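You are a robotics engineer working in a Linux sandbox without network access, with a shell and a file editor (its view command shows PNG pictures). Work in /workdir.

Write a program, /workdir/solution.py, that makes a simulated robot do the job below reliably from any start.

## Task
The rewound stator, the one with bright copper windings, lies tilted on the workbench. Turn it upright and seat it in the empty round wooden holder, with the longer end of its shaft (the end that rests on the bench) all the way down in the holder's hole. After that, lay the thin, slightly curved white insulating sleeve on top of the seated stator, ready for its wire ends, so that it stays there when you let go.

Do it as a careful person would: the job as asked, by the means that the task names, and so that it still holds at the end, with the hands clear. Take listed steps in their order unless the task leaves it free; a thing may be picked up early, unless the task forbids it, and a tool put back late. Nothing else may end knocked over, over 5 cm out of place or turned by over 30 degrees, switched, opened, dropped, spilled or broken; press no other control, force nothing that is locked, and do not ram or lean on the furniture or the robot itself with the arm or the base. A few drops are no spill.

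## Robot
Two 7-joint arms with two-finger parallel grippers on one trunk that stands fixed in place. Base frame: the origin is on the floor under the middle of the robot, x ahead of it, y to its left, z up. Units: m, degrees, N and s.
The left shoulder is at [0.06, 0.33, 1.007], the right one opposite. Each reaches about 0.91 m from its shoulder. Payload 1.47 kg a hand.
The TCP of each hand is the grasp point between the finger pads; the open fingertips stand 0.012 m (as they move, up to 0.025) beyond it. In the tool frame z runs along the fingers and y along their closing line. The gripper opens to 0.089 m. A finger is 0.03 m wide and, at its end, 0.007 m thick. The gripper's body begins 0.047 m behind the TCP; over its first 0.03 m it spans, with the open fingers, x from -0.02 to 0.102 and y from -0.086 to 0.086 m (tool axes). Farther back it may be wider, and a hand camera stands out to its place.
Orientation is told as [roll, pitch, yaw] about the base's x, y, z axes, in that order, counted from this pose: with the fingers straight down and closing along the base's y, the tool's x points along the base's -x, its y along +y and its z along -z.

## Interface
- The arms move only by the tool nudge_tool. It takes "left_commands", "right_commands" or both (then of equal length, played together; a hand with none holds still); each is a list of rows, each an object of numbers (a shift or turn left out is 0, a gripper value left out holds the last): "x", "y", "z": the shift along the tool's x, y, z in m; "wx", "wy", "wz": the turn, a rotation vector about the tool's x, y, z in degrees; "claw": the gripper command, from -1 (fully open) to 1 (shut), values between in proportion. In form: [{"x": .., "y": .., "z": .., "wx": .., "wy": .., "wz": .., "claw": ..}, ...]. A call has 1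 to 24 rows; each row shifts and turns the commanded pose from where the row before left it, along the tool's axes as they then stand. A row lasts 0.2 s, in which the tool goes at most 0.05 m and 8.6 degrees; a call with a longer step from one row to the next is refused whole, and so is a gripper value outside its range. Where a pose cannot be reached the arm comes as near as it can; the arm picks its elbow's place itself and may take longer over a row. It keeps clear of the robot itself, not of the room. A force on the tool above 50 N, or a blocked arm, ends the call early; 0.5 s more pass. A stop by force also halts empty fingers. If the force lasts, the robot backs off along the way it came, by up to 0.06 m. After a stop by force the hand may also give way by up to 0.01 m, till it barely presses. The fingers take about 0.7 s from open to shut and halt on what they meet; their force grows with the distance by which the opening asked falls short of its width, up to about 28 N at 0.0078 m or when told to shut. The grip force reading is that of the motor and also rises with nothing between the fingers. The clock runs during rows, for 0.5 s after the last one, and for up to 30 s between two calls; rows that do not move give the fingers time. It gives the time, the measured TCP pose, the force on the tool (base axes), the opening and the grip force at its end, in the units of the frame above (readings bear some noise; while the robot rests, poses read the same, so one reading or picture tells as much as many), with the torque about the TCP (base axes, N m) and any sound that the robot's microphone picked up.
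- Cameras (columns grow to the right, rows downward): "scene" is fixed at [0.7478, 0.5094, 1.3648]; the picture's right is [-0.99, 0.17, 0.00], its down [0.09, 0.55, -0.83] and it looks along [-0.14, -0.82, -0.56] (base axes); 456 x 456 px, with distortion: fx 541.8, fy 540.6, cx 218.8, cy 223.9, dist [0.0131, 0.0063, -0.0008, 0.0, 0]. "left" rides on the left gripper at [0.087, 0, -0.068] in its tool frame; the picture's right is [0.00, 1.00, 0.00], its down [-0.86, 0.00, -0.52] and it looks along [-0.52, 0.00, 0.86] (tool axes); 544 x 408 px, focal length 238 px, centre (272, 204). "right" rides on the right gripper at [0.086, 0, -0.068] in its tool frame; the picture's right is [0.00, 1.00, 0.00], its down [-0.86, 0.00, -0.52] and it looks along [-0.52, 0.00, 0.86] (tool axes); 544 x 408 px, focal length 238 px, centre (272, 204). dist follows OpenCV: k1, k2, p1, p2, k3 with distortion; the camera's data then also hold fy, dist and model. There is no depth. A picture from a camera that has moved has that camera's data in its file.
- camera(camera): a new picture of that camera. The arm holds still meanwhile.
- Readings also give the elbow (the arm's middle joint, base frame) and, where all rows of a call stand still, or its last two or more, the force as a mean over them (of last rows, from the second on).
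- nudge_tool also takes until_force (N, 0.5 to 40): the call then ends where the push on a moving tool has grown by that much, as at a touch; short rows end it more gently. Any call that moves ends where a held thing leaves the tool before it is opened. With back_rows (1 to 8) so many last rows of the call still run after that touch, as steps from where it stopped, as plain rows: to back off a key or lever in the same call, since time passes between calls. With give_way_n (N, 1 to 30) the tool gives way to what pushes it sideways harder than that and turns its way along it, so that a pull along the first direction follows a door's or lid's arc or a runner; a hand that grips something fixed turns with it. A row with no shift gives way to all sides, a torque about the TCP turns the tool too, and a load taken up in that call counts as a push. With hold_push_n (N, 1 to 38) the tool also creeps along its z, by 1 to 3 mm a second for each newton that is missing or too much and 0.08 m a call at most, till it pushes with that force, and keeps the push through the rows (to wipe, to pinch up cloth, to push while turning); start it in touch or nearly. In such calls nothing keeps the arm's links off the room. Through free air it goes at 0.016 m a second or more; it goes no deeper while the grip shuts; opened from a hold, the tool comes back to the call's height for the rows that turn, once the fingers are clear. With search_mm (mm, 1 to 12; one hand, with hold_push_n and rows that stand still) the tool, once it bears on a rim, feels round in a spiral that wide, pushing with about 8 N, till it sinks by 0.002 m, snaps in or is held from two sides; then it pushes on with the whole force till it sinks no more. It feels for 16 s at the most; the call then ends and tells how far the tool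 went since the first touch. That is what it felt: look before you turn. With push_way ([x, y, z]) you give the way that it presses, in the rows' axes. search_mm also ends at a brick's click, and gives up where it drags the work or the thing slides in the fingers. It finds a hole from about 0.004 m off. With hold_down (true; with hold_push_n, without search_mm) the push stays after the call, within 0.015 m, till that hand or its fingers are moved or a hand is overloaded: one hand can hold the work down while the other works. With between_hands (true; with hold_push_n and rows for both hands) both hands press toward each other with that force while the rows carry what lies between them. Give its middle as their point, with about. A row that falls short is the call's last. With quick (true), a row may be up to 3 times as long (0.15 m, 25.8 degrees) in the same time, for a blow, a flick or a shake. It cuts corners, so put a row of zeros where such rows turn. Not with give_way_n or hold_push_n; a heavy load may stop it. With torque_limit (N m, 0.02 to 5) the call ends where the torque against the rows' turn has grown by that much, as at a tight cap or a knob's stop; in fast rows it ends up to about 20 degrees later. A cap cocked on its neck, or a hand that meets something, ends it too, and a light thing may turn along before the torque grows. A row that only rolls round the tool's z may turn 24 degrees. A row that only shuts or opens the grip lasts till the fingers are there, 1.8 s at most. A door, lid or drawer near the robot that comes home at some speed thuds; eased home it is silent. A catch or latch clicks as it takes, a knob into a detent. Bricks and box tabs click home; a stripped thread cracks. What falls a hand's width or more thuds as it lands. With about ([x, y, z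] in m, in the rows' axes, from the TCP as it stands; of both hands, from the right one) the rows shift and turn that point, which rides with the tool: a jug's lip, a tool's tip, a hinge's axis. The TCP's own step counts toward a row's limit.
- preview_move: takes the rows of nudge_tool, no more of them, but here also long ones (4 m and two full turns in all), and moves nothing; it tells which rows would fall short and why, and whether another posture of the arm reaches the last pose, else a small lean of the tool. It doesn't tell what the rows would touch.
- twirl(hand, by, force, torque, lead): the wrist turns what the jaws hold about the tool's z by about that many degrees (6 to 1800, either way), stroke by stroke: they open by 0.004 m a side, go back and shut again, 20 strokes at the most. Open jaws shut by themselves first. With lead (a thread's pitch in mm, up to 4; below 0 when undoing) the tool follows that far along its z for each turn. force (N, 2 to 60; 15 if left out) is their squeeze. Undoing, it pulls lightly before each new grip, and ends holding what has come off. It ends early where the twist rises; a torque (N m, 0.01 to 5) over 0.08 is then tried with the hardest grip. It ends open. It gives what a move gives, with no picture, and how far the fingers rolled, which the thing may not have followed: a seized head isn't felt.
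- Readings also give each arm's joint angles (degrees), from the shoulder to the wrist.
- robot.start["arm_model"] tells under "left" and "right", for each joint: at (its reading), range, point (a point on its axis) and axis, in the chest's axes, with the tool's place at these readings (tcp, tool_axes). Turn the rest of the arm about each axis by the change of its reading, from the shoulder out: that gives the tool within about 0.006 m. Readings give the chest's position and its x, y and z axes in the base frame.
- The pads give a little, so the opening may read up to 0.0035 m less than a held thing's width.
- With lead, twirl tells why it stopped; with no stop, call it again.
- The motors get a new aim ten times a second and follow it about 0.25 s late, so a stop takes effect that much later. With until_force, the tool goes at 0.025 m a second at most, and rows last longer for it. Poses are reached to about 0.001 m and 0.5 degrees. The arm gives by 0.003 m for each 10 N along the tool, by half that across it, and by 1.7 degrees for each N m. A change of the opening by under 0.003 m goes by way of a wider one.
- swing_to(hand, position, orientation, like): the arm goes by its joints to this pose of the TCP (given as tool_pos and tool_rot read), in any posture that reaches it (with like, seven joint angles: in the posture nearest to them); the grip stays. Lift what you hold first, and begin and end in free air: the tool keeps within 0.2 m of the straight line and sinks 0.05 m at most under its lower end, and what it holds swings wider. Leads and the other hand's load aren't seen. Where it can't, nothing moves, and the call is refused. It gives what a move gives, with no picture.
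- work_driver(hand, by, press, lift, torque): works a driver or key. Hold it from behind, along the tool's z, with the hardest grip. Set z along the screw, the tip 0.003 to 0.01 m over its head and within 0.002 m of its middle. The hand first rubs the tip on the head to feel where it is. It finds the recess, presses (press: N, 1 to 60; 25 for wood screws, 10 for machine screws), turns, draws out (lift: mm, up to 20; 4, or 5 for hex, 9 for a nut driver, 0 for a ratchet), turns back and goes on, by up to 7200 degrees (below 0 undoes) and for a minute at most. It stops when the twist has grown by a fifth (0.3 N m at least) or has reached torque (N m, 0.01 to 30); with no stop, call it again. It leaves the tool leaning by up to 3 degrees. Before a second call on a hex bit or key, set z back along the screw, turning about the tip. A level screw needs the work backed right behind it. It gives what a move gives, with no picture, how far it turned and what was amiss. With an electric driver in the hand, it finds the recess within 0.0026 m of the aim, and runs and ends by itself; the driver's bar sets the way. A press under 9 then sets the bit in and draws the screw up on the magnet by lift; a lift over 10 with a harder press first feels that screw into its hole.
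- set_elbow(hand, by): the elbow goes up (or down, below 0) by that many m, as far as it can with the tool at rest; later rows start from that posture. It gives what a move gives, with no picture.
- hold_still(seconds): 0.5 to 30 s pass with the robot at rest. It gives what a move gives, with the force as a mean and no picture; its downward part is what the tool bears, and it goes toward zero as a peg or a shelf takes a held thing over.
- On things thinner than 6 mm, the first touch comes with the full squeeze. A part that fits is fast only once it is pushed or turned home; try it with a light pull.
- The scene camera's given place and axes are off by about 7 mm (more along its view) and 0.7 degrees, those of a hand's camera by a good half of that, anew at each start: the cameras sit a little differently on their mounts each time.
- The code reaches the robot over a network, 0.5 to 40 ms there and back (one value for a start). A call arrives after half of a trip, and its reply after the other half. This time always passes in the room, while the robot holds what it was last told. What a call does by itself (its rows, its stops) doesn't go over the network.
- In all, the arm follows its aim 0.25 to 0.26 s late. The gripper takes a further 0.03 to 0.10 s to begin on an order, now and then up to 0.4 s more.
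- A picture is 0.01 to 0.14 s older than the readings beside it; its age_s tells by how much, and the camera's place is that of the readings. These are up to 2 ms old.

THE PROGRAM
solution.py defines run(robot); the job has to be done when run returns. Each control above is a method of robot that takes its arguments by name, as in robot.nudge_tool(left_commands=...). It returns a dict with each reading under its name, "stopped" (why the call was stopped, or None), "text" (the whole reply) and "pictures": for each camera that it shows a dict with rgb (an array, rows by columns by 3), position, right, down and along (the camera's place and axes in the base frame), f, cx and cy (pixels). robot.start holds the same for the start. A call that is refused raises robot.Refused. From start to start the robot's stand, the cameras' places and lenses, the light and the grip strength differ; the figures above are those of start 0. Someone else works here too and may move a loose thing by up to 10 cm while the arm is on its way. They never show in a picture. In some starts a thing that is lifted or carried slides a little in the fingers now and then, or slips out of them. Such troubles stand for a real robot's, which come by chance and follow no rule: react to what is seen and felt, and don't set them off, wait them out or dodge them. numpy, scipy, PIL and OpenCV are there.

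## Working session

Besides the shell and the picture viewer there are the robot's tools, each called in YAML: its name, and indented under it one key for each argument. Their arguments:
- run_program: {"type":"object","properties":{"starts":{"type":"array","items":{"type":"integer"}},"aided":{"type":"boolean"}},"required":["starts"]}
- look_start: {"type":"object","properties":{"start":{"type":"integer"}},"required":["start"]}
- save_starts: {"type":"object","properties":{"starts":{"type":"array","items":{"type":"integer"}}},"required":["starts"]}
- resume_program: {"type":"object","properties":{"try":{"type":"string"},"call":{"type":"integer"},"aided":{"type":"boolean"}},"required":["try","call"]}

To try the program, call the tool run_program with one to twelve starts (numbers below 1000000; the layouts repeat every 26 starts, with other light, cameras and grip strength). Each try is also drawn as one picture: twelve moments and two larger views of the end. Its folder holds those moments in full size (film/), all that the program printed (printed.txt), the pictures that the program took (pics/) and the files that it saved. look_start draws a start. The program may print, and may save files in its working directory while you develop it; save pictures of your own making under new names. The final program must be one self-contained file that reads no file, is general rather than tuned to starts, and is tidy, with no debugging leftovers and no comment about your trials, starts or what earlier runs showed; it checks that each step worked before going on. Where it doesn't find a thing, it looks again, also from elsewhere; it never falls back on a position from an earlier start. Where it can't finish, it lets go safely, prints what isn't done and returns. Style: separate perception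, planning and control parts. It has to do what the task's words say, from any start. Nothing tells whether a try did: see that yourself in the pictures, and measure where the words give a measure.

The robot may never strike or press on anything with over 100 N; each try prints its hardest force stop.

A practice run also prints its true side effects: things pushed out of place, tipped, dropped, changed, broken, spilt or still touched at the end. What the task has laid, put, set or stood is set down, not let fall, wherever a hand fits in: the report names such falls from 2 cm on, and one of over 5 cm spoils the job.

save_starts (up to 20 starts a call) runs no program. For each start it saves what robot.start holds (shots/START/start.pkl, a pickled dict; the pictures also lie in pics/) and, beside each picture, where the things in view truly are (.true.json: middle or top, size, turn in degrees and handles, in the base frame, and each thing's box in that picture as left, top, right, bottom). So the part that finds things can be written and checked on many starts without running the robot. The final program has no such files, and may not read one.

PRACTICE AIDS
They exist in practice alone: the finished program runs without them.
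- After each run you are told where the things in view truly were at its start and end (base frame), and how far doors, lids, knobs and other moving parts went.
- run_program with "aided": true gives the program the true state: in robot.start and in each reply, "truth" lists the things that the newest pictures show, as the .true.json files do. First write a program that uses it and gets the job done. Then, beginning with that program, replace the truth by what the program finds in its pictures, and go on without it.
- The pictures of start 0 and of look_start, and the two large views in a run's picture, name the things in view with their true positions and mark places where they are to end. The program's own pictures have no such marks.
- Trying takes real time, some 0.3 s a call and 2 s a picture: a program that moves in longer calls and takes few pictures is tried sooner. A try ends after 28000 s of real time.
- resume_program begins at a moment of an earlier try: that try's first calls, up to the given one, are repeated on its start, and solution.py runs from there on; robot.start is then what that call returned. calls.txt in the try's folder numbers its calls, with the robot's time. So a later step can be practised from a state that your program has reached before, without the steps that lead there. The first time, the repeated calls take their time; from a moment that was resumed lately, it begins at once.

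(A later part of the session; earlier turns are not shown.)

run_program:
  starts: [0,1,2,3,4,5]
  aided: true

```text
start 0: the program ran to its end; ended at 760 s after 385 calls; force stops 0; side effects: stator was dropped, not set down; picture: runs/031_start0/film.png
truly, at the start (base frame, m): rewound stator middle [0.768, -0.284, 0.799], turned 98.0 degrees; right stator holder hole top [0.775, -0.16, 0.766], turned -90.0 degrees; curved glass sleeve middle [0.739, -0.051, 0.762]; slot paper middle [0.762, 0.101, 0.76], turned -2.0 degrees; paper press lever middle [0.806, 0.1, 0.813], turned to -0.0 degrees (shut 0.0, open 31.0); slot paper middle [0.791, 0.008, 0.76], turned -122.0 degrees; taped mixer shell middle [0.78, 0.251, 0.805], turned -90.0 degrees; slot paper middle [0.822, 0.044, 0.76], turned -102.0 degrees; slot paper press middle [0.841, 0.107, 0.793], turned -90.0 degrees; slot paper middle [0.826, 0.039, 0.761], turned -102.0 degrees; red wire stripper middle [0.809, 0.17, 0.765], turned -142.0 degrees; wooden stator holder middle [0.775, -0.16, 0.785], turned -90.0 degrees; red wire stripper handle middle [0.83, 0.159, 0.764], turned to 0.0 degrees (shut 10.0, open -14.0)
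truly, at the end (base frame, m): rewound stator middle [0.536, -0.215, 0.479], turned -17.0 degrees; right stator holder hole top [0.775, -0.16, 0.766], turned -90.0 degrees; curved glass sleeve middle [0.739, -0.051, 0.762]; taped mixer shell middle [0.78, 0.251, 0.805], turned -90.0 degrees; green screwdriver middle [0.789, -0.428, 0.768], turned 43.0 degrees; combination pliers middle [0.788, -0.475, 0.768], turned -98.0 degrees
truly, parts that move: paper press lever turns from 0 (shut) to 31 (open) degrees: -0 at the start, -0 to -0 on the way, -0 at the end; red wire stripper handle turns from 10 (shut) to -14 (open) degrees: 0 at the start, 0 to 0 on the way, 0 at the end; cream motor shaft turns from 0 (shut) to 360 (open) degrees: -0 at the start, -0 to -0 on the way, -0 at the end; grey motor shaft turns from 0 (shut) to 360 (open) degrees: 0.1 at the start, 0.1 to 0.1 on the way, 0.1 at the end; fan stand spindle turns from 0 (shut) to 360 (open) degrees: -0 at the start, -0 to -0 on the way, -0 at the end; combination pliers handle turns from -1 (shut) to 28 (open) degrees: -0 at the start, -0 to -0 on the way, -0 at the end; speed switch stem turns from 0 (shut) to 135 (open) degrees: 0 at the start, 0 to 0 on the way, 0 at the end
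Trouble: dropped on purpose.
Trouble: dropped on purpose.
Trouble: the stator has rolled over where the hand cannot tip it back.
Trouble: the stator has rolled over where the hand cannot tip it back.
Trouble: the stator has rolled over where the hand cannot tip it back.
Trouble: the stator has rolled over where the hand cannot tip it back.
Trouble: the stator has rolled over where the hand cannot tip it back.
Trouble: the stator has rolled over where the hand cannot tip it back.
Trouble: the stator is nowhere to be seen.
Not done: the stator is not seated, and the sleeve is not laid on it.

start 1: the program ran to its end; ended at 551 s after 286 calls; force stops 0; side effects: none; picture: runs/031_start1/film.png
truly, at the start (base frame, m): rewound stator middle [0.768, -0.234, 0.799], turned 98.0 degrees; right stator holder hole top [0.775, -0.11, 0.766], turned -90.0 degrees; curved glass sleeve middle [0.739, -0.001, 0.762]; slot paper middle [0.762, 0.151, 0.76], turned -2.0 degrees; paper press lever middle [0.806, 0.15, 0.813], turned to -0.0 degrees (shut 0.0, open 31.0); slot paper middle [0.791, 0.058, 0.76], turned -122.0 degrees
truly, at the end (base frame, m): rewound stator middle [0.81, -0.22, 0.799], turned 111.0 degrees; right stator holder hole top [0.775, -0.11, 0.766], turned -90.0 degrees; curved glass sleeve middle [0.739, -0.001, 0.762]; taped mixer shell middle [0.78, 0.301, 0.805], turned -90.0 degrees; green screwdriver middle [0.789, -0.378, 0.768], turned 43.0 degrees; combination pliers middle [0.788, -0.425, 0.768], turned -98.0 degrees; combination pliers handle middle [0.801, -0.451, 0.768], turned to -0.0 degrees (shut -1.0, open 28.0)
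truly, parts that move: paper press lever turns from 0 (shut) to 31 (open) degrees: -0 at the start, -0 to -0 on the way, -0 at the end; combination pliers handle turns from -1 (shut) to 28 (open) degrees: -0 at the start, -0 to -0 on the way, -0 at the end; red wire stripper handle turns from 10 (shut) to -14 (open) degrees: 0 at the start, 0 to 0 on the way, 0 at the end; grey motor shaft turns from 0 (shut) to 360 (open) degrees: 0.1 at the start, 0.1 to 0.1 on the way, 0.1 at the end; fan stand spindle turns from 0 (shut) to 360 (open) degrees: -0 at the start, -0 to -0 on the way, -0 at the end; speed switch stem turns from 0 (shut) to 135 (open) degrees: 0 at the start, 0 to 0 on the way, 0 at the end
Trouble: dropped on purpose.
Trouble: the stator lies where the hand cannot take it.
Trouble: the stator lies where the hand cannot take it.
Trouble: the stator lies where the hand cannot take it.
Trouble: the stator lies where the hand cannot take it.
Trouble: the stator lies where the hand cannot take it.
Trouble: the stator lies where the hand cannot take it.
Trouble: the stator lies where the hand cannot take it.
Trouble: the stator lies where the hand cannot take it.
Not done: the stator is not seated, and the sleeve is not laid on it.

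start 2: the program ran to its end; ended at 378 s after 199 calls; force stops 0; side effects: none; picture: runs/031_start2/film.png
truly, at the start (base frame, m): rewound stator middle [0.718, -0.234, 0.799], turned 98.0 degrees; right stator holder hole top [0.725, -0.11, 0.766], turned -90.0 degrees; curved glass sleeve middle [0.689, -0.001, 0.762]; paper press lever middle [0.756, 0.15, 0.813], turned to -0.0 degrees (shut 0.0, open 31.0); slot paper middle [0.712, 0.151, 0.76], turned -2.0 degrees; green screwdriver middle [0.739, -0.378, 0.768], turned 43.0 degrees; slot paper middle [0.741, 0.058, 0.76], turned -122.0 degrees; combination pliers middle [0.738, -0.425, 0.768], turned -98.0 degrees; wooden stator holder middle [0.725, -0.11, 0.785], turned -90.0 degrees; slot paper middle [0.772, 0.094, 0.76], turned -102.0 degrees; slot paper middle [0.776, 0.089, 0.761], turned -102.0 degrees; slot paper press middle [0.791, 0.157, 0.793], turned -90.0 degrees; taped mixer shell middle [0.73, 0.301, 0.805], turned -90.0 degrees; combination pliers handle middle [0.751, -0.451, 0.768], turned to -0.0 degrees (shut -1.0, open 28.0); steel screw middle [0.784, -0.026, 0.762], turned 154.0 degrees; small rubber foot middle [0.791, -0.021, 0.764], turned -90.0 degrees
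truly, at the end (base frame, m): rewound stator middle [0.724, -0.109, 0.827], turned 170.0 degrees; right stator holder hole top [0.725, -0.11, 0.766], turned -90.0 degrees; curved glass sleeve middle [0.689, -0.001, 0.762]; taped mixer shell middle [0.73, 0.301, 0.805], turned -90.0 degrees; green screwdriver middle [0.739, -0.378, 0.768], turned 43.0 degrees; combination pliers middle [0.738, -0.425, 0.768], turned -98.0 degrees; combination pliers handle middle [0.751, -0.451, 0.768], turned to -0.0 degrees (shut -1.0, open 28.0); paper press lever middle [0.756, 0.15, 0.813], turned to -0.0 degrees (shut 0.0, open 31.0); red screwdriver middle [0.822, -0.398, 0.773], turned 55.0 degrees; red wire stripper middle [0.759, 0.22, 0.765], turned -142.0 degrees; slot paper middle [0.712, 0.151, 0.76], turned -2.0 degrees
truly, parts that move: paper press lever turns from 0 (shut) to 31 (open) degrees: -0 at the start, -0 to -0 on the way, -0 at the end; combination pliers handle turns from -1 (shut) to 28 (open) degrees: -0 at the start, -0 to -0 on the way, -0 at the end; red wire stripper handle turns from 10 (shut) to -14 (open) degrees: 0 at the start, 0 to 0 on the way, 0 at the end; grey motor shaft turns from 0 (shut) to 360 (open) degrees: 0.1 at the start, 0.1 to 0.1 on the way, 0.1 at the end; fan stand spindle turns from 0 (shut) to 360 (open) degrees: -0 at the start, -0 to -0 on the way, -0 at the end; speed switch stem turns from 0 (shut) to 135 (open) degrees: 0 at the start, 0 to 0 on the way, 0 at the end
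Trouble: dropped on purpose.
Trouble: dropped on purpose.
Done: the stator is seated and the sleeve lies on top of it.

start 3: the program ran to its end; ended at 391 s after 199 calls; force stops 0; side effects: none; picture: runs/031_start3/film.png
truly, at the start (base frame, m): rewound stator middle [0.768, -0.284, 0.799], turned 98.0 degrees; right stator holder hole top [0.775, -0.16, 0.766], turned -90.0 degrees; curved glass sleeve middle [0.739, -0.051, 0.762]
truly, at the end (base frame, m): rewound stator middle [0.771, -0.147, 0.827], turned 111.0 degrees; right stator holder hole top [0.771, -0.147, 0.766], turned -90.0 degrees; curved glass sleeve middle [0.739, -0.051, 0.762]; taped mixer shell middle [0.78, 0.251, 0.805], turned -90.0 degrees; right stator wire end middle [0.753, -0.117, 0.862]; green screwdriver middle [0.789, -0.428, 0.768], turned 43.0 degrees; combination pliers middle [0.788, -0.475, 0.768], turned -98.0 degrees
truly, parts that move: paper press lever turns from 0 (shut) to 31 (open) degrees: -0 at the start, -0 to -0 on the way, -0 at the end; red wire stripper handle turns from 10 (shut) to -14 (open) degrees: 0 at the start, 0 to 0 on the way, 0 at the end; cream motor shaft turns from 0 (shut) to 360 (open) degrees: -0 at the start, -0 to -0 on the way, -0 at the end; grey motor shaft turns from 0 (shut) to 360 (open) degrees: 0.1 at the start, 0.1 to 0.1 on the way, 0.1 at the end; fan stand spindle turns from 0 (shut) to 360 (open) degrees: -0 at the start, -0 to -0 on the way, -0 at the end; green long-nose pliers handle turns from 2 (shut) to -22 (open) degrees: -0 at the start, -0 to -0 on the way, -0 at the end; combination pliers handle turns from -1 (shut) to 28 (open) degrees: -0 at the start, -0 to -0 on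 the way, -0 at the end; speed switch stem turns from 0 (shut) to 135 (open) degrees: 0 at the start, 0 to 0 on the way, 0 at the end
Trouble: dropped on purpose.
Trouble: the right hand fell short of its aim.
Done: the stator is seated and the sleeve lies on top of it.

start 4: the program ran to its end; ended at 481 s after 230 calls; force stops 0; side effects: none; picture: runs/031_start4/film.png
truly, at the start (base frame, m): rewound stator middle [0.768, -0.234, 0.799], turned 98.0 degrees; right stator holder hole top [0.775, -0.11, 0.766], turned -90.0 degrees; curved glass sleeve middle [0.739, 0.0, 0.762]
truly, at the end (base frame, m): rewound stator middle [0.828, -0.033, 0.809], turned 180.0 degrees; right stator holder hole top [0.771, -0.116, 0.766], turned -91.0 degrees; curved glass sleeve middle [0.739, 0.0, 0.762]; taped mixer shell middle [0.78, 0.301, 0.805], turned -90.0 degrees; green screwdriver middle [0.789, -0.378, 0.768], turned 43.0 degrees; combination pliers middle [0.788, -0.425, 0.768], turned -98.0 degrees; combination pliers handle middle [0.801, -0.45, 0.768], turned to -0.0 degrees (shut -1.0, open 28.0)
truly, parts that move: combination pliers handle turns from -1 (shut) to 28 (open) degrees: -0 at the start, -0 to -0 on the way, -0 at the end; paper press lever turns from 0 (shut) to 31 (open) degrees: -0 at the start, -0 to -0 on the way, -0 at the end; red wire stripper handle turns from 10 (shut) to -14 (open) degrees: 0 at the start, 0 to 0 on the way, 0 at the end; grey motor shaft turns from 0 (shut) to 360 (open) degrees: 0.1 at the start, 0.1 to 0.1 on the way, 0.1 at the end; fan stand spindle turns from 0 (shut) to 360 (open) degrees: -0 at the start, -0 to -0 on the way, -0 at the end; speed switch stem turns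 from 0 (shut) to 135 (open) degrees: 0 at the start, 0 to 0 on the way, 0 at the end; green long-nose pliers handle turns from 2 (shut) to -22 (open) degrees: -0 at the start, -0 to -0 on the way, -0 at the end
Trouble: dropped on purpose.
Trouble: the stator has rolled over where the hand cannot tip it back.
Trouble: the stator has rolled over where the hand cannot tip it back.
Trouble: the stator has rolled over where the hand cannot tip it back.
Trouble: the stator has rolled over where the hand cannot tip it back.
Trouble: the stator has rolled over where the hand cannot tip it back.
Trouble: the stator has rolled over where the hand cannot tip it back.
Trouble: the stator has rolled over where the hand cannot tip it back.
Trouble: the stator has rolled over where the hand cannot tip it back.
Not done: the stator is not seated, and the sleeve is not laid on it.

start 5: the program ran to its end; ended at 900 s after 450 calls; force stops 0; side effects: none; picture: runs/031_start5/film.png
truly, at the start (base frame, m): rewound stator middle [0.718, -0.234, 0.799], turned 98.0 degrees; right stator holder hole top [0.725, -0.11, 0.766], turned -90.0 degrees; curved glass sleeve middle [0.689, -0.001, 0.762]
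truly, at the end (base frame, m): rewound stator middle [0.725, -0.11, 0.827], turned -154.0 degrees; right stator holder hole top [0.725, -0.11, 0.766], turned -90.0 degrees; curved glass sleeve middle [0.689, -0.001, 0.762]; taped mixer shell middle [0.73, 0.301, 0.805], turned -90.0 degrees; right stator wire end middle [0.708, -0.131, 0.859]; green screwdriver middle [0.763, -0.395, 0.768], turned 45.0 degrees; combination pliers middle [0.758, -0.439, 0.768], turned -115.0 degrees; left stator wire end middle [0.759, -0.119, 0.863]; combination pliers handle middle [0.762, -0.466, 0.768], turned to -1.0 degrees (shut -1.0, open 28.0); paper press lever middle [0.756, 0.15, 0.813], turned to -0.0 degrees (shut 0.0, open 31.0); red wire stripper middle [0.759, 0.22, 0.765], turned -142.0 degrees; slot paper middle [0.712, 0.151, 0.76], turned -2.0 degrees
truly, parts that move: combination pliers handle turns from -1 (shut) to 28 (open) degrees: -0 at the start, -1 to -0 on the way, -1 at the end; paper press lever turns from 0 (shut) to 31 (open) degrees: -0 at the start, -0 to -0 on the way, -0 at the end; red wire stripper handle turns from 10 (shut) to -14 (open) degrees: 0 at the start, 0 to 0 on the way, 0 at the end; grey motor shaft turns from 0 (shut) to 360 (open) degrees: 0.1 at the start, 0.1 to 0.1 on the way, 0.1 at the end; cream motor shaft turns from 0 (shut) to 360 (open) degrees: -0 at the start, -0 to -0 on the way, -0 at the end; green long-nose pliers handle turns from 2 (shut) to -22 (open) degrees: -0 at the start, -0 to -0 on the way, -0 at the end; fan stand spindle turns from 0 (shut) to 360 (open) degrees: -0 at the start, -0 to -0 on the way, -0 at the end; speed switch stem turns from 0 (shut) to 135 (open) degrees: 0 at the start, 0 to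 0 on the way, 0 at the end
Trouble: dropped on purpose.
Trouble: dropped on purpose.
Trouble: the stator lies where the hand cannot take it.
Trouble: the stator is not where it was.
Trouble: the stator lies where the hand cannot take it.
Trouble: the stator lies where the hand cannot take it.
Done: the stator is seated and the sleeve lies on top of it.
```

```bash
cd /workdir; ls; wc -l src/*; cat dev/make.sh; cat src/a_geometry.py
```

```text
__pycache__
dev
pics
runs
shots
solution.py
src
start0
view
  204 src/a_geometry.py
  459 src/b_perception.py
  310 src/c_planning.py
  109 src/d_control.py
  505 src/e_job.py
 1587 total
#!/bin/bash
cd /workdir
if [ "$1" = final ]; then cat src/[a-e]_*.py | grep -v 'if DEBUG' > solution.py; else cat src/[a-e]_*.py dev/debug_tail.py $2 > solution.py; fi
python3 -m py_compile solution.py && wc -l solution.py
"""Stand the rewound stator in its wooden holder, then lay the white sleeve on it.

The right hand does the work while the left hand's camera watches from the side.
Parts: geometry, perception, planning, control, and the job that ties them together.
Units are metres, degrees and newtons; places are in the robot's base frame.
"""
from collections import namedtuple
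from functools import cached_property
from itertools import combinations, product

import cv2
import numpy as np
from scipy.integrate import cumulative_trapezoid
from scipy.optimize import least_squares
from scipy.spatial.transform import Rotation


class Trouble(Exception):
    """A step that could not be done."""


class Blocked(Trouble):
    """A move that ran into something."""


# ======================================================================================
# Geometry: frames and the shapes of the parts
# ======================================================================================

X, Y, UP = np.eye(3)
Pose = namedtuple("Pose", "place axes")  # a tool: its TCP, and its axes as columns
Stance = namedtuple("Stance", "foot axis")  # a turned part: its lower end and its axis
Drum = namedtuple("Drum", "radius low high")  # a solid cylinder on a part's axis


def norm(v):
    return np.linalg.norm(v, axis=-1)


def unit(v):
    return np.asarray(v, float) / norm(v)[..., None]


def turn(axis, degrees):
    return Rotation.from_rotvec(unit(axis) * degrees, degrees=True).as_matrix()


def turn_vector(matrix):
    return Rotation.from_matrix(matrix).as_rotvec(degrees=True)


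def angle_between(a, b):
    return np.degrees(np.arctan2(norm(np.cross(a, b)), np.dot(a, b)))


def turn_onto(a, b):
    """The shortest rotation that takes direction a to direction b."""
    return turn(np.cross(a, b) + 1e-12 * Y, angle_between(a, b))


def heading_of(v):
    return np.degrees(np.arctan2(v[1], v[0]))


def direction(heading, tilt=90.0):
    """The unit vector with this compass heading and this tilt from straight up."""
    h, t = np.broadcast_arrays(np.radians(heading), np.radians(tilt))
    return np.stack([np.cos(h) * np.sin(t), np.sin(h) * np.sin(t), np.cos(t)], -1)


def wrap(degrees):
    return (degrees + 180.0) % 360.0 - 180.0


def frame(z, towards_x):
    """Axes with this z, and with x as near to the given direction as it can be."""
    y = unit(np.cross(z, towards_x))
    return np.stack([np.cross(y, z), y, np.broadcast_to(z, y.shape)], -1)


def rings(radii, heights, count=20):
    """Points on circles about the z axis."""
    around = direction((np.arange(count) + 0.5) * 360.0 / count)
    return np.concatenate([r * around + h * UP for r, h in product(radii, heights)])


class TurnedPart:
    """A part that is round about its axis.

    drums: its solid pieces; sharp: those with crisp outlines; rims: further crisp
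    circles (radius, height); patches: (material, points) on its surface.
    """

    def __init__(self, drums, sharp, rims, patches):
        self.drums, self.sharp, self.patches = drums, sharp, patches
        self.rims = rims + [(d.radius, h) for d in sharp for h in (d.low, d.high)]

    def hides(self, points, eye):
        """Whether the part stands between these points and the eye (both in its frame)."""
        ray, slack = eye - points, 0.0003
        a = np.sum(ray[..., :2] ** 2, -1) + 1e-12
        b = np.sum(ray[..., :2] * points[..., :2], -1)
        c = np.sum(points[..., :2] ** 2, -1)
        hidden = False
        for radius, low, high in self.drums:
            half = np.sqrt(np.maximum(b * b - a * (c - (radius - slack) ** 2), 0))
            ends = [(h - points[..., 2]) / (ray[..., 2] + 1e-12) for h in (low + slack, high - slack)]
            enter = np.maximum(np.maximum((-b - half) / a, np.minimum(*ends)), 0)
            hidden = hidden | (enter < np.minimum((-b + half) / a, np.maximum(*ends)))
        return hidden

    def outline(self, eye, spacing):
        """Points and tangents of the crisp edges seen from an eye in the part's x-z plane."""
        points, tangents = [], []
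        for radius, height in self.rims:
            ring = rings([radius], [height], 2 * int(np.pi * min(radius, 0.03) / spacing + 4))
            points.append(ring)
            tangents.append(np.cross(UP, ring) / radius)
        for (radius, low, high), side in product(self.sharp, (-1, 1)):
            grazing = side * np.degrees(np.arccos(radius / max(eye[0], 1.01 * radius)))
            heights = np.arange(low + spacing, high - spacing / 2, spacing)
            points.append(radius * direction(grazing) + heights[:, None] * UP)
            tangents.append(np.tile(UP, (len(heights), 1)))
        points, tangents = np.concatenate(points), np.concatenate(tangents)
        seen = ~self.hides(points, eye)
        return points[seen], tangents[seen]

    def surface(self, stance):
        """Points all over the part's drums, in the base frame."""
        points = [rings(np.linspace(r, 0, int(r / 0.008) + 1, endpoint=False),
                        np.linspace(low, high, int((high - low) / 0.006) + 2), int(r * 600) + 8)
                  for r, low, high in self.drums]
        return stance.foot + np.concatenate(points) @ turn_onto(UP, stance.axis).T


SHAFT = Drum(0.006, 0.0, 0.122)  # heights count from the tip of the shaft's longer end
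COLLAR = Drum(0.0075, 0.048, 0.098)
CORE = Drum(0.050, 0.065, 0.081)
WINDINGS = Drum(0.044, 0.060, 0.086)
CORE_MIDDLE = (CORE.low + CORE.high) / 2
GRIP_HEIGHT = (COLLAR.high + SHAFT.high) / 2  # the fingers hold the shaft above its collar
ON_TIP, LYING, ON_RIM, UPSIDE_DOWN = 0.1, 55.9, 90.0, 137.0  # the tilts at which the stator rests
PROPS = (0.0, 0.012, 0.024)  # the heights of low things that it may rest on
STATOR = TurnedPart(
    drums=[SHAFT, COLLAR, CORE, WINDINGS], sharp=[SHAFT, COLLAR, CORE],
    rims=[(0.0475, CORE.low - 0.0015), (0.0475, CORE.high + 0.0015)],
    patches=[("iron", rings([CORE.radius], [0.069, 0.077])),
             ("copper", rings([0.030, 0.040], [WINDINGS.low, WINDINGS.high])),
             ("steel", rings([SHAFT.radius], [0.006, 0.018, 0.030, 0.042, 0.104, 0.116], 6))])

BASE = Drum(0.055, 0.0, 0.012)
BOSS = Drum(0.022, BASE.high, 0.050)
HOLE = Drum(0.0083, 0.006, BOSS.high)  # its radius at the chamfered mouth
HOLDER = TurnedPart(
    drums=[BASE, BOSS], sharp=[BASE, BOSS], rims=[(HOLE.radius, HOLE.high)],
    patches=[("wood", rings([0.035, 0.050], [BASE.high], 14)),
             ("wood", rings([0.016], [BOSS.high], 10)),
             ("shade", rings([0.003], [HOLE.high], 5)),
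             ("not wood", rings([0.064], [BASE.high], 16))])
FILLED_HOLDER = TurnedPart(  # the holder's outline, where the seated stator does not hide it
    drums=HOLDER.drums + [Drum(r, low + HOLE.low, high + HOLE.low) for r, low, high in STATOR.drums],
    sharp=[BASE, BOSS], rims=[], patches=[])

SLEEVE_CHORD, SLEEVE_BOW, SLEEVE_RADIUS = 0.055, 0.007, 0.002
Sleeve = namedtuple("Sleeve", "middle heading bow")  # bow: how far its ends lie to the left
WIRE_RADIUS, WIRE_HEIGHT = 0.038, 0.092  # the loose wire ends arch over the windings here


def core_of(stator):
    return stator.foot + CORE_MIDDLE * stator.axis


def stator_at(core, axis):
    return Stance(core - CORE_MIDDLE * axis, axis)


def tilt_of(stance):
    return angle_between(stance.axis, UP)


def core_height(tilt):
    """How high the stator's core is when it touches the bench at this tilt."""
    cosine, sine, _ = direction(tilt)
    return max(d.radius * sine + (CORE_MIDDLE - end) * cosine for d in STATOR.drums for end in (d.low, d.high))


def mouth_of(holder):
    return holder.foot + HOLE.high * UP


def seat_of(holder):
    """The stator's stance when it is all the way down in the holder."""
    return Stance(holder.foot + HOLE.low * UP, UP)


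def holder_under(stator):
    return Stance(stator.foot - HOLE.low * UP, UP)


def sleeve_line(sleeve, shares):
    """Points along one sleeve or many (shares of -1 to 1 span it), and its left side."""
    along, left = (direction(sleeve.heading + angle)[..., None, :] for angle in (0, 90))
    bow, shares = np.asarray(sleeve.bow)[..., None, None], np.asarray(shares)[:, None]
    return sleeve.middle[..., None, :] + shares * SLEEVE_CHORD / 2 * along + bow * shares ** 2 * left, left
```

```bash
cd /workdir; cat src/c_planning.py
```

```text
# ======================================================================================
# Planning: postures, viewpoints, grasps and paths
# ======================================================================================

FINGERS_DOWN = np.diag([-1.0, 1.0, -1.0])  # the tool's axes at zero roll, pitch and yaw
CAMERA_PLACE, CAMERA_SIGHT = np.array([0.086, 0.0, -0.068]), unit([-0.517, 0.0, 0.856])
FULL_OPENING, FINGERTIP, FINGER_HALF_WIDTH = 0.089, 0.0245, 0.015


class Kinematics:
    """One arm's joints, as the robot describes them at the start."""

    def __init__(self, start, hand):
        model = start["arm_model"][hand]
        chest, chest_axes = np.array(start["chest position"]), np.array(start["chest axes"])
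        self.zero, self.limits = np.array(model["at"]), np.array(model["range"])
        self.points, self.axes = chest + model["point"] @ chest_axes, unit(model["axis"] @ chest_axes)
        self.tool = Pose(chest + model["tcp"] @ chest_axes, (model["tool_axes"] @ chest_axes).T)
        self.shoulder = self.points[1]
        self.easy = np.array([20.0, 25.0, 0.0, 100.0, 0.0, 0.0, 0.0])  # elbow up, wrist straight

    def outward(self, place):
        """The heading from the shoulder to a place."""
        return heading_of(place - self.shoulder)

    def drawn_up(self, pose, height):
        """The pose taken up to this height at least, and inwards so that it stays in reach."""
        rise = max(0.0, height - pose.place[2])
        return Pose(pose.place + rise * (UP - 0.3 * direction(self.outward(pose.place))), pose.axes)

    def forward(self, joints):
        """The tool's pose, and a point on each joint's axis and that axis."""
        turns = Rotation.from_rotvec(self.axes * (joints - self.zero)[:, None], degrees=True).as_matrix()
        rotation, shift, points, axes = np.eye(3), np.zeros(3), [], []
        for point, axis, own in zip(self.points, self.axes, turns):
            points.append(rotation @ point + shift)
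            axes.append(rotation @ axis)
            rotation = rotation @ own
            shift = points[-1] - rotation @ point
        return Pose(rotation @ self.tool.place + shift, rotation @ self.tool.axes), np.array(points), np.array(axes)

    def solve(self, pose, joints=None):
        """Joint angles for a pose, kept clear of the limits and near the easy posture, or None."""
        joints = self.easy if joints is None else joints
        for step in range(40):
            tool, points, axes = self.forward(joints)
            error = np.r_[pose.place - tool.place, 0.25 * np.radians(turn_vector(pose.axes @ tool.axes.T))]
            if step > 6 and norm(error) < 5e-4:
                return joints
            jacobian = np.vstack([np.cross(axes, tool.place - points).T, 0.25 * axes.T])
            inverse = jacobian.T @ np.linalg.inv(jacobian @ jacobian.T + 2e-4 * np.eye(6))
            relax = (np.eye(7) - inverse @ jacobian) @ (self.easy - joints) * (0.3 if step < 6 else 0.0)
            change = np.degrees(inverse @ error) + relax
            joints = np.clip(joints + change * min(1, 25 / (np.abs(change).max() + 1e-9)), *(self.limits + [6, -6]).T)
        return None

    def strain(self, poses):
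        """How awkward it is to pass through these poses in turn; infinite where one is out of reach."""
        joints, worst = None, 0.0
        for pose in poses:
            joints = self.solve(pose, joints)
            if joints is None:
                return np.inf
            stretch = max(0.0, 50 - joints[3]) / 20
            worst = max(worst, np.sum(((joints - self.easy) / [150, 150, 150, 200, 90, 90, 130]) ** 2) + stretch ** 2)
        return worst


def raised(pose, height):
    return Pose(pose.place + height * UP, pose.axes)


def leaning(heading, lean, spin=0.0):
    """Tool axes with the fingers leaning from straight down towards a heading.

    Without spin, the camera is on the far side and the fingers close across the heading.
    """
    return turn(UP, heading) @ turn(Y, -lean) @ turn(UP, 180 + spin) @ FINGERS_DOWN


def astride(arm, point, along, pitch, bank):
    """Tool axes that close across a level line, pitched along it and banked away from the shoulder."""
    side = np.sign(wrap(arm.outward(point) - along))
    return turn(direction(along), side * bank) @ leaning(along, pitch)


def viewpoint(target, axes, distance):
    """The tool pose at which the camera looks at a target from this distance."""
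    return Pose(target - axes @ (distance * CAMERA_SIGHT + CAMERA_PLACE), axes)


def hand_boxes(opening):
    """The fingers, the gripper's body, its camera and the wrist, as pairs of corners in tool axes."""
    gap, half = opening / 2, FINGER_HALF_WIDTH
    finger = np.array([[(-half, gap, -0.012), (half, gap + 0.011, FINGERTIP)],
                       [(-half, gap, -0.047), (half, gap + 0.024, -0.012)]])
    body = [[(-0.02, -0.086, -0.077), (0.03, 0.086, -0.047)],
            [(0.03, -0.025, -0.090), (0.102, 0.025, -0.047)],
            [(-0.045, -0.045, -0.250), (0.045, 0.045, -0.077)]]
    return np.sort(np.concatenate([finger, finger * [1, -1, 1], body]), axis=1)


def clearance(pose, opening, points):
    """The distance from the hand to the nearest of these points."""
    boxes, local = hand_boxes(opening), ((points - pose.place) @ pose.axes)[:, None]
    return norm(local - np.clip(local, boxes[:, 0], boxes[:, 1])).min(initial=1.0)


def lowest(pose, opening):
    """The height of the hand's lowest corner."""
    return pose.place[2] + (hand_boxes(opening) * pose.axes[2]).min(1).sum(1).min()


def bulk_penalty(pose, level):
    """A cost for bringing the hand's bulky parts down among the things on the bench."""
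    bottom = pose.place[2] + (hand_boxes(FULL_OPENING)[4:] * pose.axes[2]).min(1).sum(1).min()
    return max(0.0, level + 0.10 - bottom) / 0.06


def cheapest(options, failure):
    """The plan of the cheapest (cost, plan) option."""
    cost, plan = min(options, key=lambda option: option[0], default=(np.inf, None))
    if not np.isfinite(cost):
        raise Trouble(failure)
    return plan


def working_heading(arm, place):
    """The way in which the fingers point while they hold the stator over a place."""
    return arm.outward(place) + 8


def plan_lookout(arm, target, heading, other_hand):
    """A pose from which to see a target from about this heading, clear of the other hand's poses."""
    corners = [np.where(choice, *box) for box in hand_boxes(FULL_OPENING) for choice in product((0, 1), repeat=3)]
    busy = np.array([pose.place + corners @ pose.axes.T for pose in other_hand]).reshape(-1, 3)
    options = []
    for aside, tilt, roll, distance in product((-20, -8, 0, 10), (58, 50), (-120, -90, -60), np.arange(0.29, 0.55, 0.04)):
        back = direction(heading + aside, tilt)
        axes = frame(-back, UP) @ turn(UP, roll) @ turn(Y, angle_between(CAMERA_SIGHT, UP) - 10)
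        pose = Pose(target + distance * back - axes @ CAMERA_PLACE, axes)
        if lowest(pose, FULL_OPENING) > target[2] + 0.045 and clearance(pose, FULL_OPENING, busy) > 0.025:
            options.append((arm.strain([pose]) + abs(aside) / 100 + abs(tilt - 58) / 25 + 6 * distance, pose))
    return cheapest(options, "the holder cannot be watched from the side")


# ---- The stator ----

Hold = namedtuple("Hold", "foot axis")  # the held stator's stance in tool axes
# end: where the gripped end points; poses: the tool's, from its approach on; path: see uprighting
StatorPlan = namedtuple("StatorPlan", "end poses path")
APPROACH_OPENING = 0.05


def hold_of(tool, stance):
    """The pads centre the shaft between them and square it to their closing line."""
    flat = [1, 0, 1]
    return Hold((stance.foot - tool.place) @ tool.axes * flat, unit(stance.axis @ tool.axes * flat))


def held_stance(tool, hold):
    return Stance(tool.place + tool.axes @ hold.foot, tool.axes @ hold.axis)


def tool_for(hold, stance, axes):
    """The tool pose, near the given axes, that brings the held stator to a stance."""
    axes = turn_onto(axes @ hold.axis, stance.axis) @ axes
    return Pose(stance.foot - axes @ hold.foot, axes)


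def shaft_grasp(stator, roll, slant):
    """A grasp of the shaft's short end: slant is 0 end on and 90 from the side, roll 0 from above."""
    axes = frame(-stator.axis, turn(stator.axis, roll) @ -UP) @ turn(Y, slant)
    cosine, sine, _ = direction(slant)
    corner = (FINGERTIP - 0.007) * max(cosine, 0) + FINGER_HALF_WIDTH * sine
    return Pose(stator.foot + (COLLAR.high + 0.001 + corner) * stator.axis - 0.007 * axes[:, 2], axes)


def backed_off(pose):
    return Pose(pose.place - 0.055 * pose.axes[:, 2], pose.axes)


def room_for(poses, holder):
    """Whether the hand keeps off the bench and the holder in these poses."""
    stand = HOLDER.surface(holder)
    return all(lowest(pose, APPROACH_OPENING) > holder.foot[2] + 0.006
               and clearance(pose, APPROACH_OPENING, stand) > 0.006 for pose in poses)


def tilting(stator, end_tilt, rolling, yaw=0.0, lift=0.0):
    """The (stance, rotation) steps that tilt the stator: rolling is 1 as it rolls, 0 with its core at rest.

    It stays on the bench until it is nearly upright, as the pads cannot bear its torque before that.
    """
    start, hinge, forward = tilt_of(stator), np.cross(stator.axis, UP), direction(heading_of(stator.axis))
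    shares, path = np.linspace(0, 1, 21), []
    tilts = start + shares * (end_tilt - start)
    heights = np.array([core_height(tilt) for tilt in tilts])
    rolled = rolling * cumulative_trapezoid(heights, np.radians(tilts), initial=0)
    rises = heights - heights[0] + lift * np.maximum(0.0, 1 - tilts / min(start, 34))
    for share, tilt, way, rise in zip(shares, tilts, rolled, rises):
        rotation = turn(UP, yaw * share ** 2) @ turn(hinge, start - tilt)
        path.append((stator_at(core_of(stator) + way * forward + rise * UP, rotation @ stator.axis), rotation))
    return path


def uprighting(stator, axes, heading, holder):
    """The (stance, tool axes) steps that stand the stator up and leave the tool facing a heading.

    The tip is drawn along under the core, unless the holder's base is in its way.
    """
    yaw = wrap(heading + 90 - heading_of(turn_onto(stator.axis, UP) @ -axes[:, 1]))
    way = np.linspace(stator.foot, core_of(stator), 5)[1:] - holder.foot
    hemmed_in = norm(way[:, :2]).min() < BASE.radius + 0.012
    steps = tilting(stator, 0.0, float(hemmed_in), yaw, 0.010 + BASE.high * hemmed_in)
    return [(stance, rotation @ axes) for stance, rotation in steps]


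def plan_seating(arm, stator, holder, blocked_ways):
    """The best way to take the loose stator by its short end, stand it up and bring it to the holder."""
    heading, solid, options = working_heading(arm, holder.foot), STATOR.surface(stator), []
    for roll, slant in product(range(-180, 180, 20), (72, 60, 45, 30, 12)):
        grasp = shaft_grasp(stator, roll, slant)
        if grasp.axes[2, 2] > -0.2 or clearance(grasp, APPROACH_OPENING, solid) < 0.004:
            continue
        hold, path = hold_of(grasp, stator), uprighting(stator, grasp.axes, heading, holder)
        poses = [backed_off(grasp)] + [tool_for(hold, *step) for step in path[::4]]
        if not room_for(poses, holder):
            continue
        poses += [tool_for(hold, Stance(holder.foot + height * UP, UP), path[-1][1]) for height in (0.07, 0.0)]
        swing = angle_between(grasp.axes[:, 1], poses[-1].axes[:, 1])
        cost = arm.strain(poses) + max(bulk_penalty(pose, holder.foot[2]) for pose in poses)
        cost += swing / 120 - slant / 40 + sum(angle_between(grasp.axes[:, 2], way) < 25 for way in blocked_ways)
        options.append((cost, StatorPlan(stator.axis, poses, path)))
    return cheapest(options, "the stator lies where the hand cannot take it")


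def plan_tipping(arm, stator, holder):
    """How to take a stator that has rolled over by its long end, and roll it back onto that end.

    It is pulled farther than it would roll, so that it cannot wedge where it slides. Then it is
    pushed on until its tip is no nearer to the bench's front edge than the holder's base is.
    """
    steps, options = tilting(stator, ON_RIM - 20, rolling=1.4)[::2], []
    (foot, axis), rotation = steps[-1]
    steps.append((Stance(foot + max(0.0, holder.foot[0] - BASE.radius - foot[0]) * X, axis), rotation))
    for flip, pitch, bank in product((0, 180), range(-14, 50, 7), (0, 12, 24)):
        axes = astride(arm, stator.foot, heading_of(stator.axis) + flip, pitch, bank)
        grasp = Pose(stator.foot + 0.024 * stator.axis - 0.007 * axes[:, 2], axes)
        poses = [backed_off(grasp)] + [Pose(stance.foot + rotation @ (grasp.place - stator.foot), rotation @ axes)
                                       for stance, rotation in steps]
        if clearance(grasp, APPROACH_OPENING, STATOR.surface(stator)) > 0.004 and room_for(poses, holder):
            cost = arm.strain(poses) + bulk_penalty(poses[-1], holder.foot[2]) + (bank / 20) ** 2
            options.append((cost, StatorPlan(-stator.axis, poses, None)))
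    return cheapest(options, "the stator has rolled over where the hand cannot tip it back")


# ---- The sleeve ----

Pinch = namedtuple("Pinch", "pose pitch opening")
NARROW_OPENING, RELEASE_OPENING = 0.008, 0.011


def pinch_pose(arm, point, along, pitch, bank):
    """The pose with the fingertips' lowest corners astride a line at a point."""
    axes, low_corner = astride(arm, point, along, pitch, bank), -FINGER_HALF_WIDTH * min(0.8, pitch / 25)
    return Pose(point - axes @ [low_corner, 0, FINGERTIP], axes)


def plan_pick(arm, sleeve, stator):
    """How to pinch the sleeve's middle. Fingers set askew turn it into line as they shut."""
    point, options = sleeve.middle - SLEEVE_RADIUS * UP, []
    solid = np.concatenate([STATOR.surface(stator), HOLDER.surface(holder_under(stator))])
    solid = solid[solid[:, 2] > point[2] + 0.005]
    for flip, skew, pitch, bank in product((0, 180), range(-60, 61, 20), (0, 12, 24, 36), (0, 4, 8, 12)):
        pose = pinch_pose(arm, point, sleeve.heading + flip + skew, pitch, bank)
        opening = 0.018 + abs(skew) * 0.0002
        if pose.axes[:, 2] @ direction(arm.outward(point)) < -0.2:
            continue
        if min(clearance(raised(pose, height), opening, solid) for height in (0.0, 0.03)) > 0.006:
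            cost = arm.strain([raised(pose, 0.03), raised(pose, -0.005)])
            cost += (bank / 11) ** 2 + (pitch / 45) ** 2 + (skew / 45) ** 2
            options.append((cost, Pinch(pose, pitch, opening)))
    return cheapest(options, "the sleeve lies where the hand cannot take it")


def carrying_pose(arm, pose, stator):
    """The pose lifted straight up over the stator's top, and leant outwards if the reach needs it."""
    place = np.r_[pose.place[:2], stator.foot[2] + SHAFT.high + FINGERTIP + 0.008]
    lifted = {lean: Pose(place, turn(direction(arm.outward(place) - 90), lean) @ pose.axes) for lean in (0, 6, 12, 20)}
    return cheapest([(arm.strain([high]) + lean / 40, high) for lean, high in lifted.items()],
                    "the sleeve cannot be lifted over the stator")


def plan_laying(arm, pinch, stator, wires):
    """The pose that lays the held sleeve along the windings, clear of the shaft and the wire ends."""
    start, solid, options = carrying_pose(arm, pinch.pose, stator), STATOR.surface(stator), []
    shaft = solid[solid[:, 2] > stator.foot[2] + WINDINGS.high + 0.002]
    for heading, side, bank, tip in product(range(0, 360, 15), (-90, 90), (0, 7, 14), (-8, 0, 8)):
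        point = stator.foot + WINDINGS.high * UP + 0.028 * direction(heading)
        pose = pinch_pose(arm, point, heading + side, max(0, pinch.pitch + tip), bank)
        swing = turn_vector(pose.axes @ start.axes.T)
        if norm(swing) < 150 and clearance(pose, RELEASE_OPENING, shaft) > 0.003:
            halfway = Pose((start.place + pose.place) / 2, turn(swing + 1e-9, norm(swing) / 2) @ start.axes)
            crowding = wires[np.arange(heading - 50, heading + 51) % 360].mean() / wires.mean()
            cost = arm.strain([halfway, raised(pose, 0.02)]) + 1.5 * crowding
            options.append((cost + norm(swing) / 400 + (bank / 25) ** 2 + (tip / 15) ** 2, pose))
    return cheapest(options, "the top of the stator is out of reach")
```

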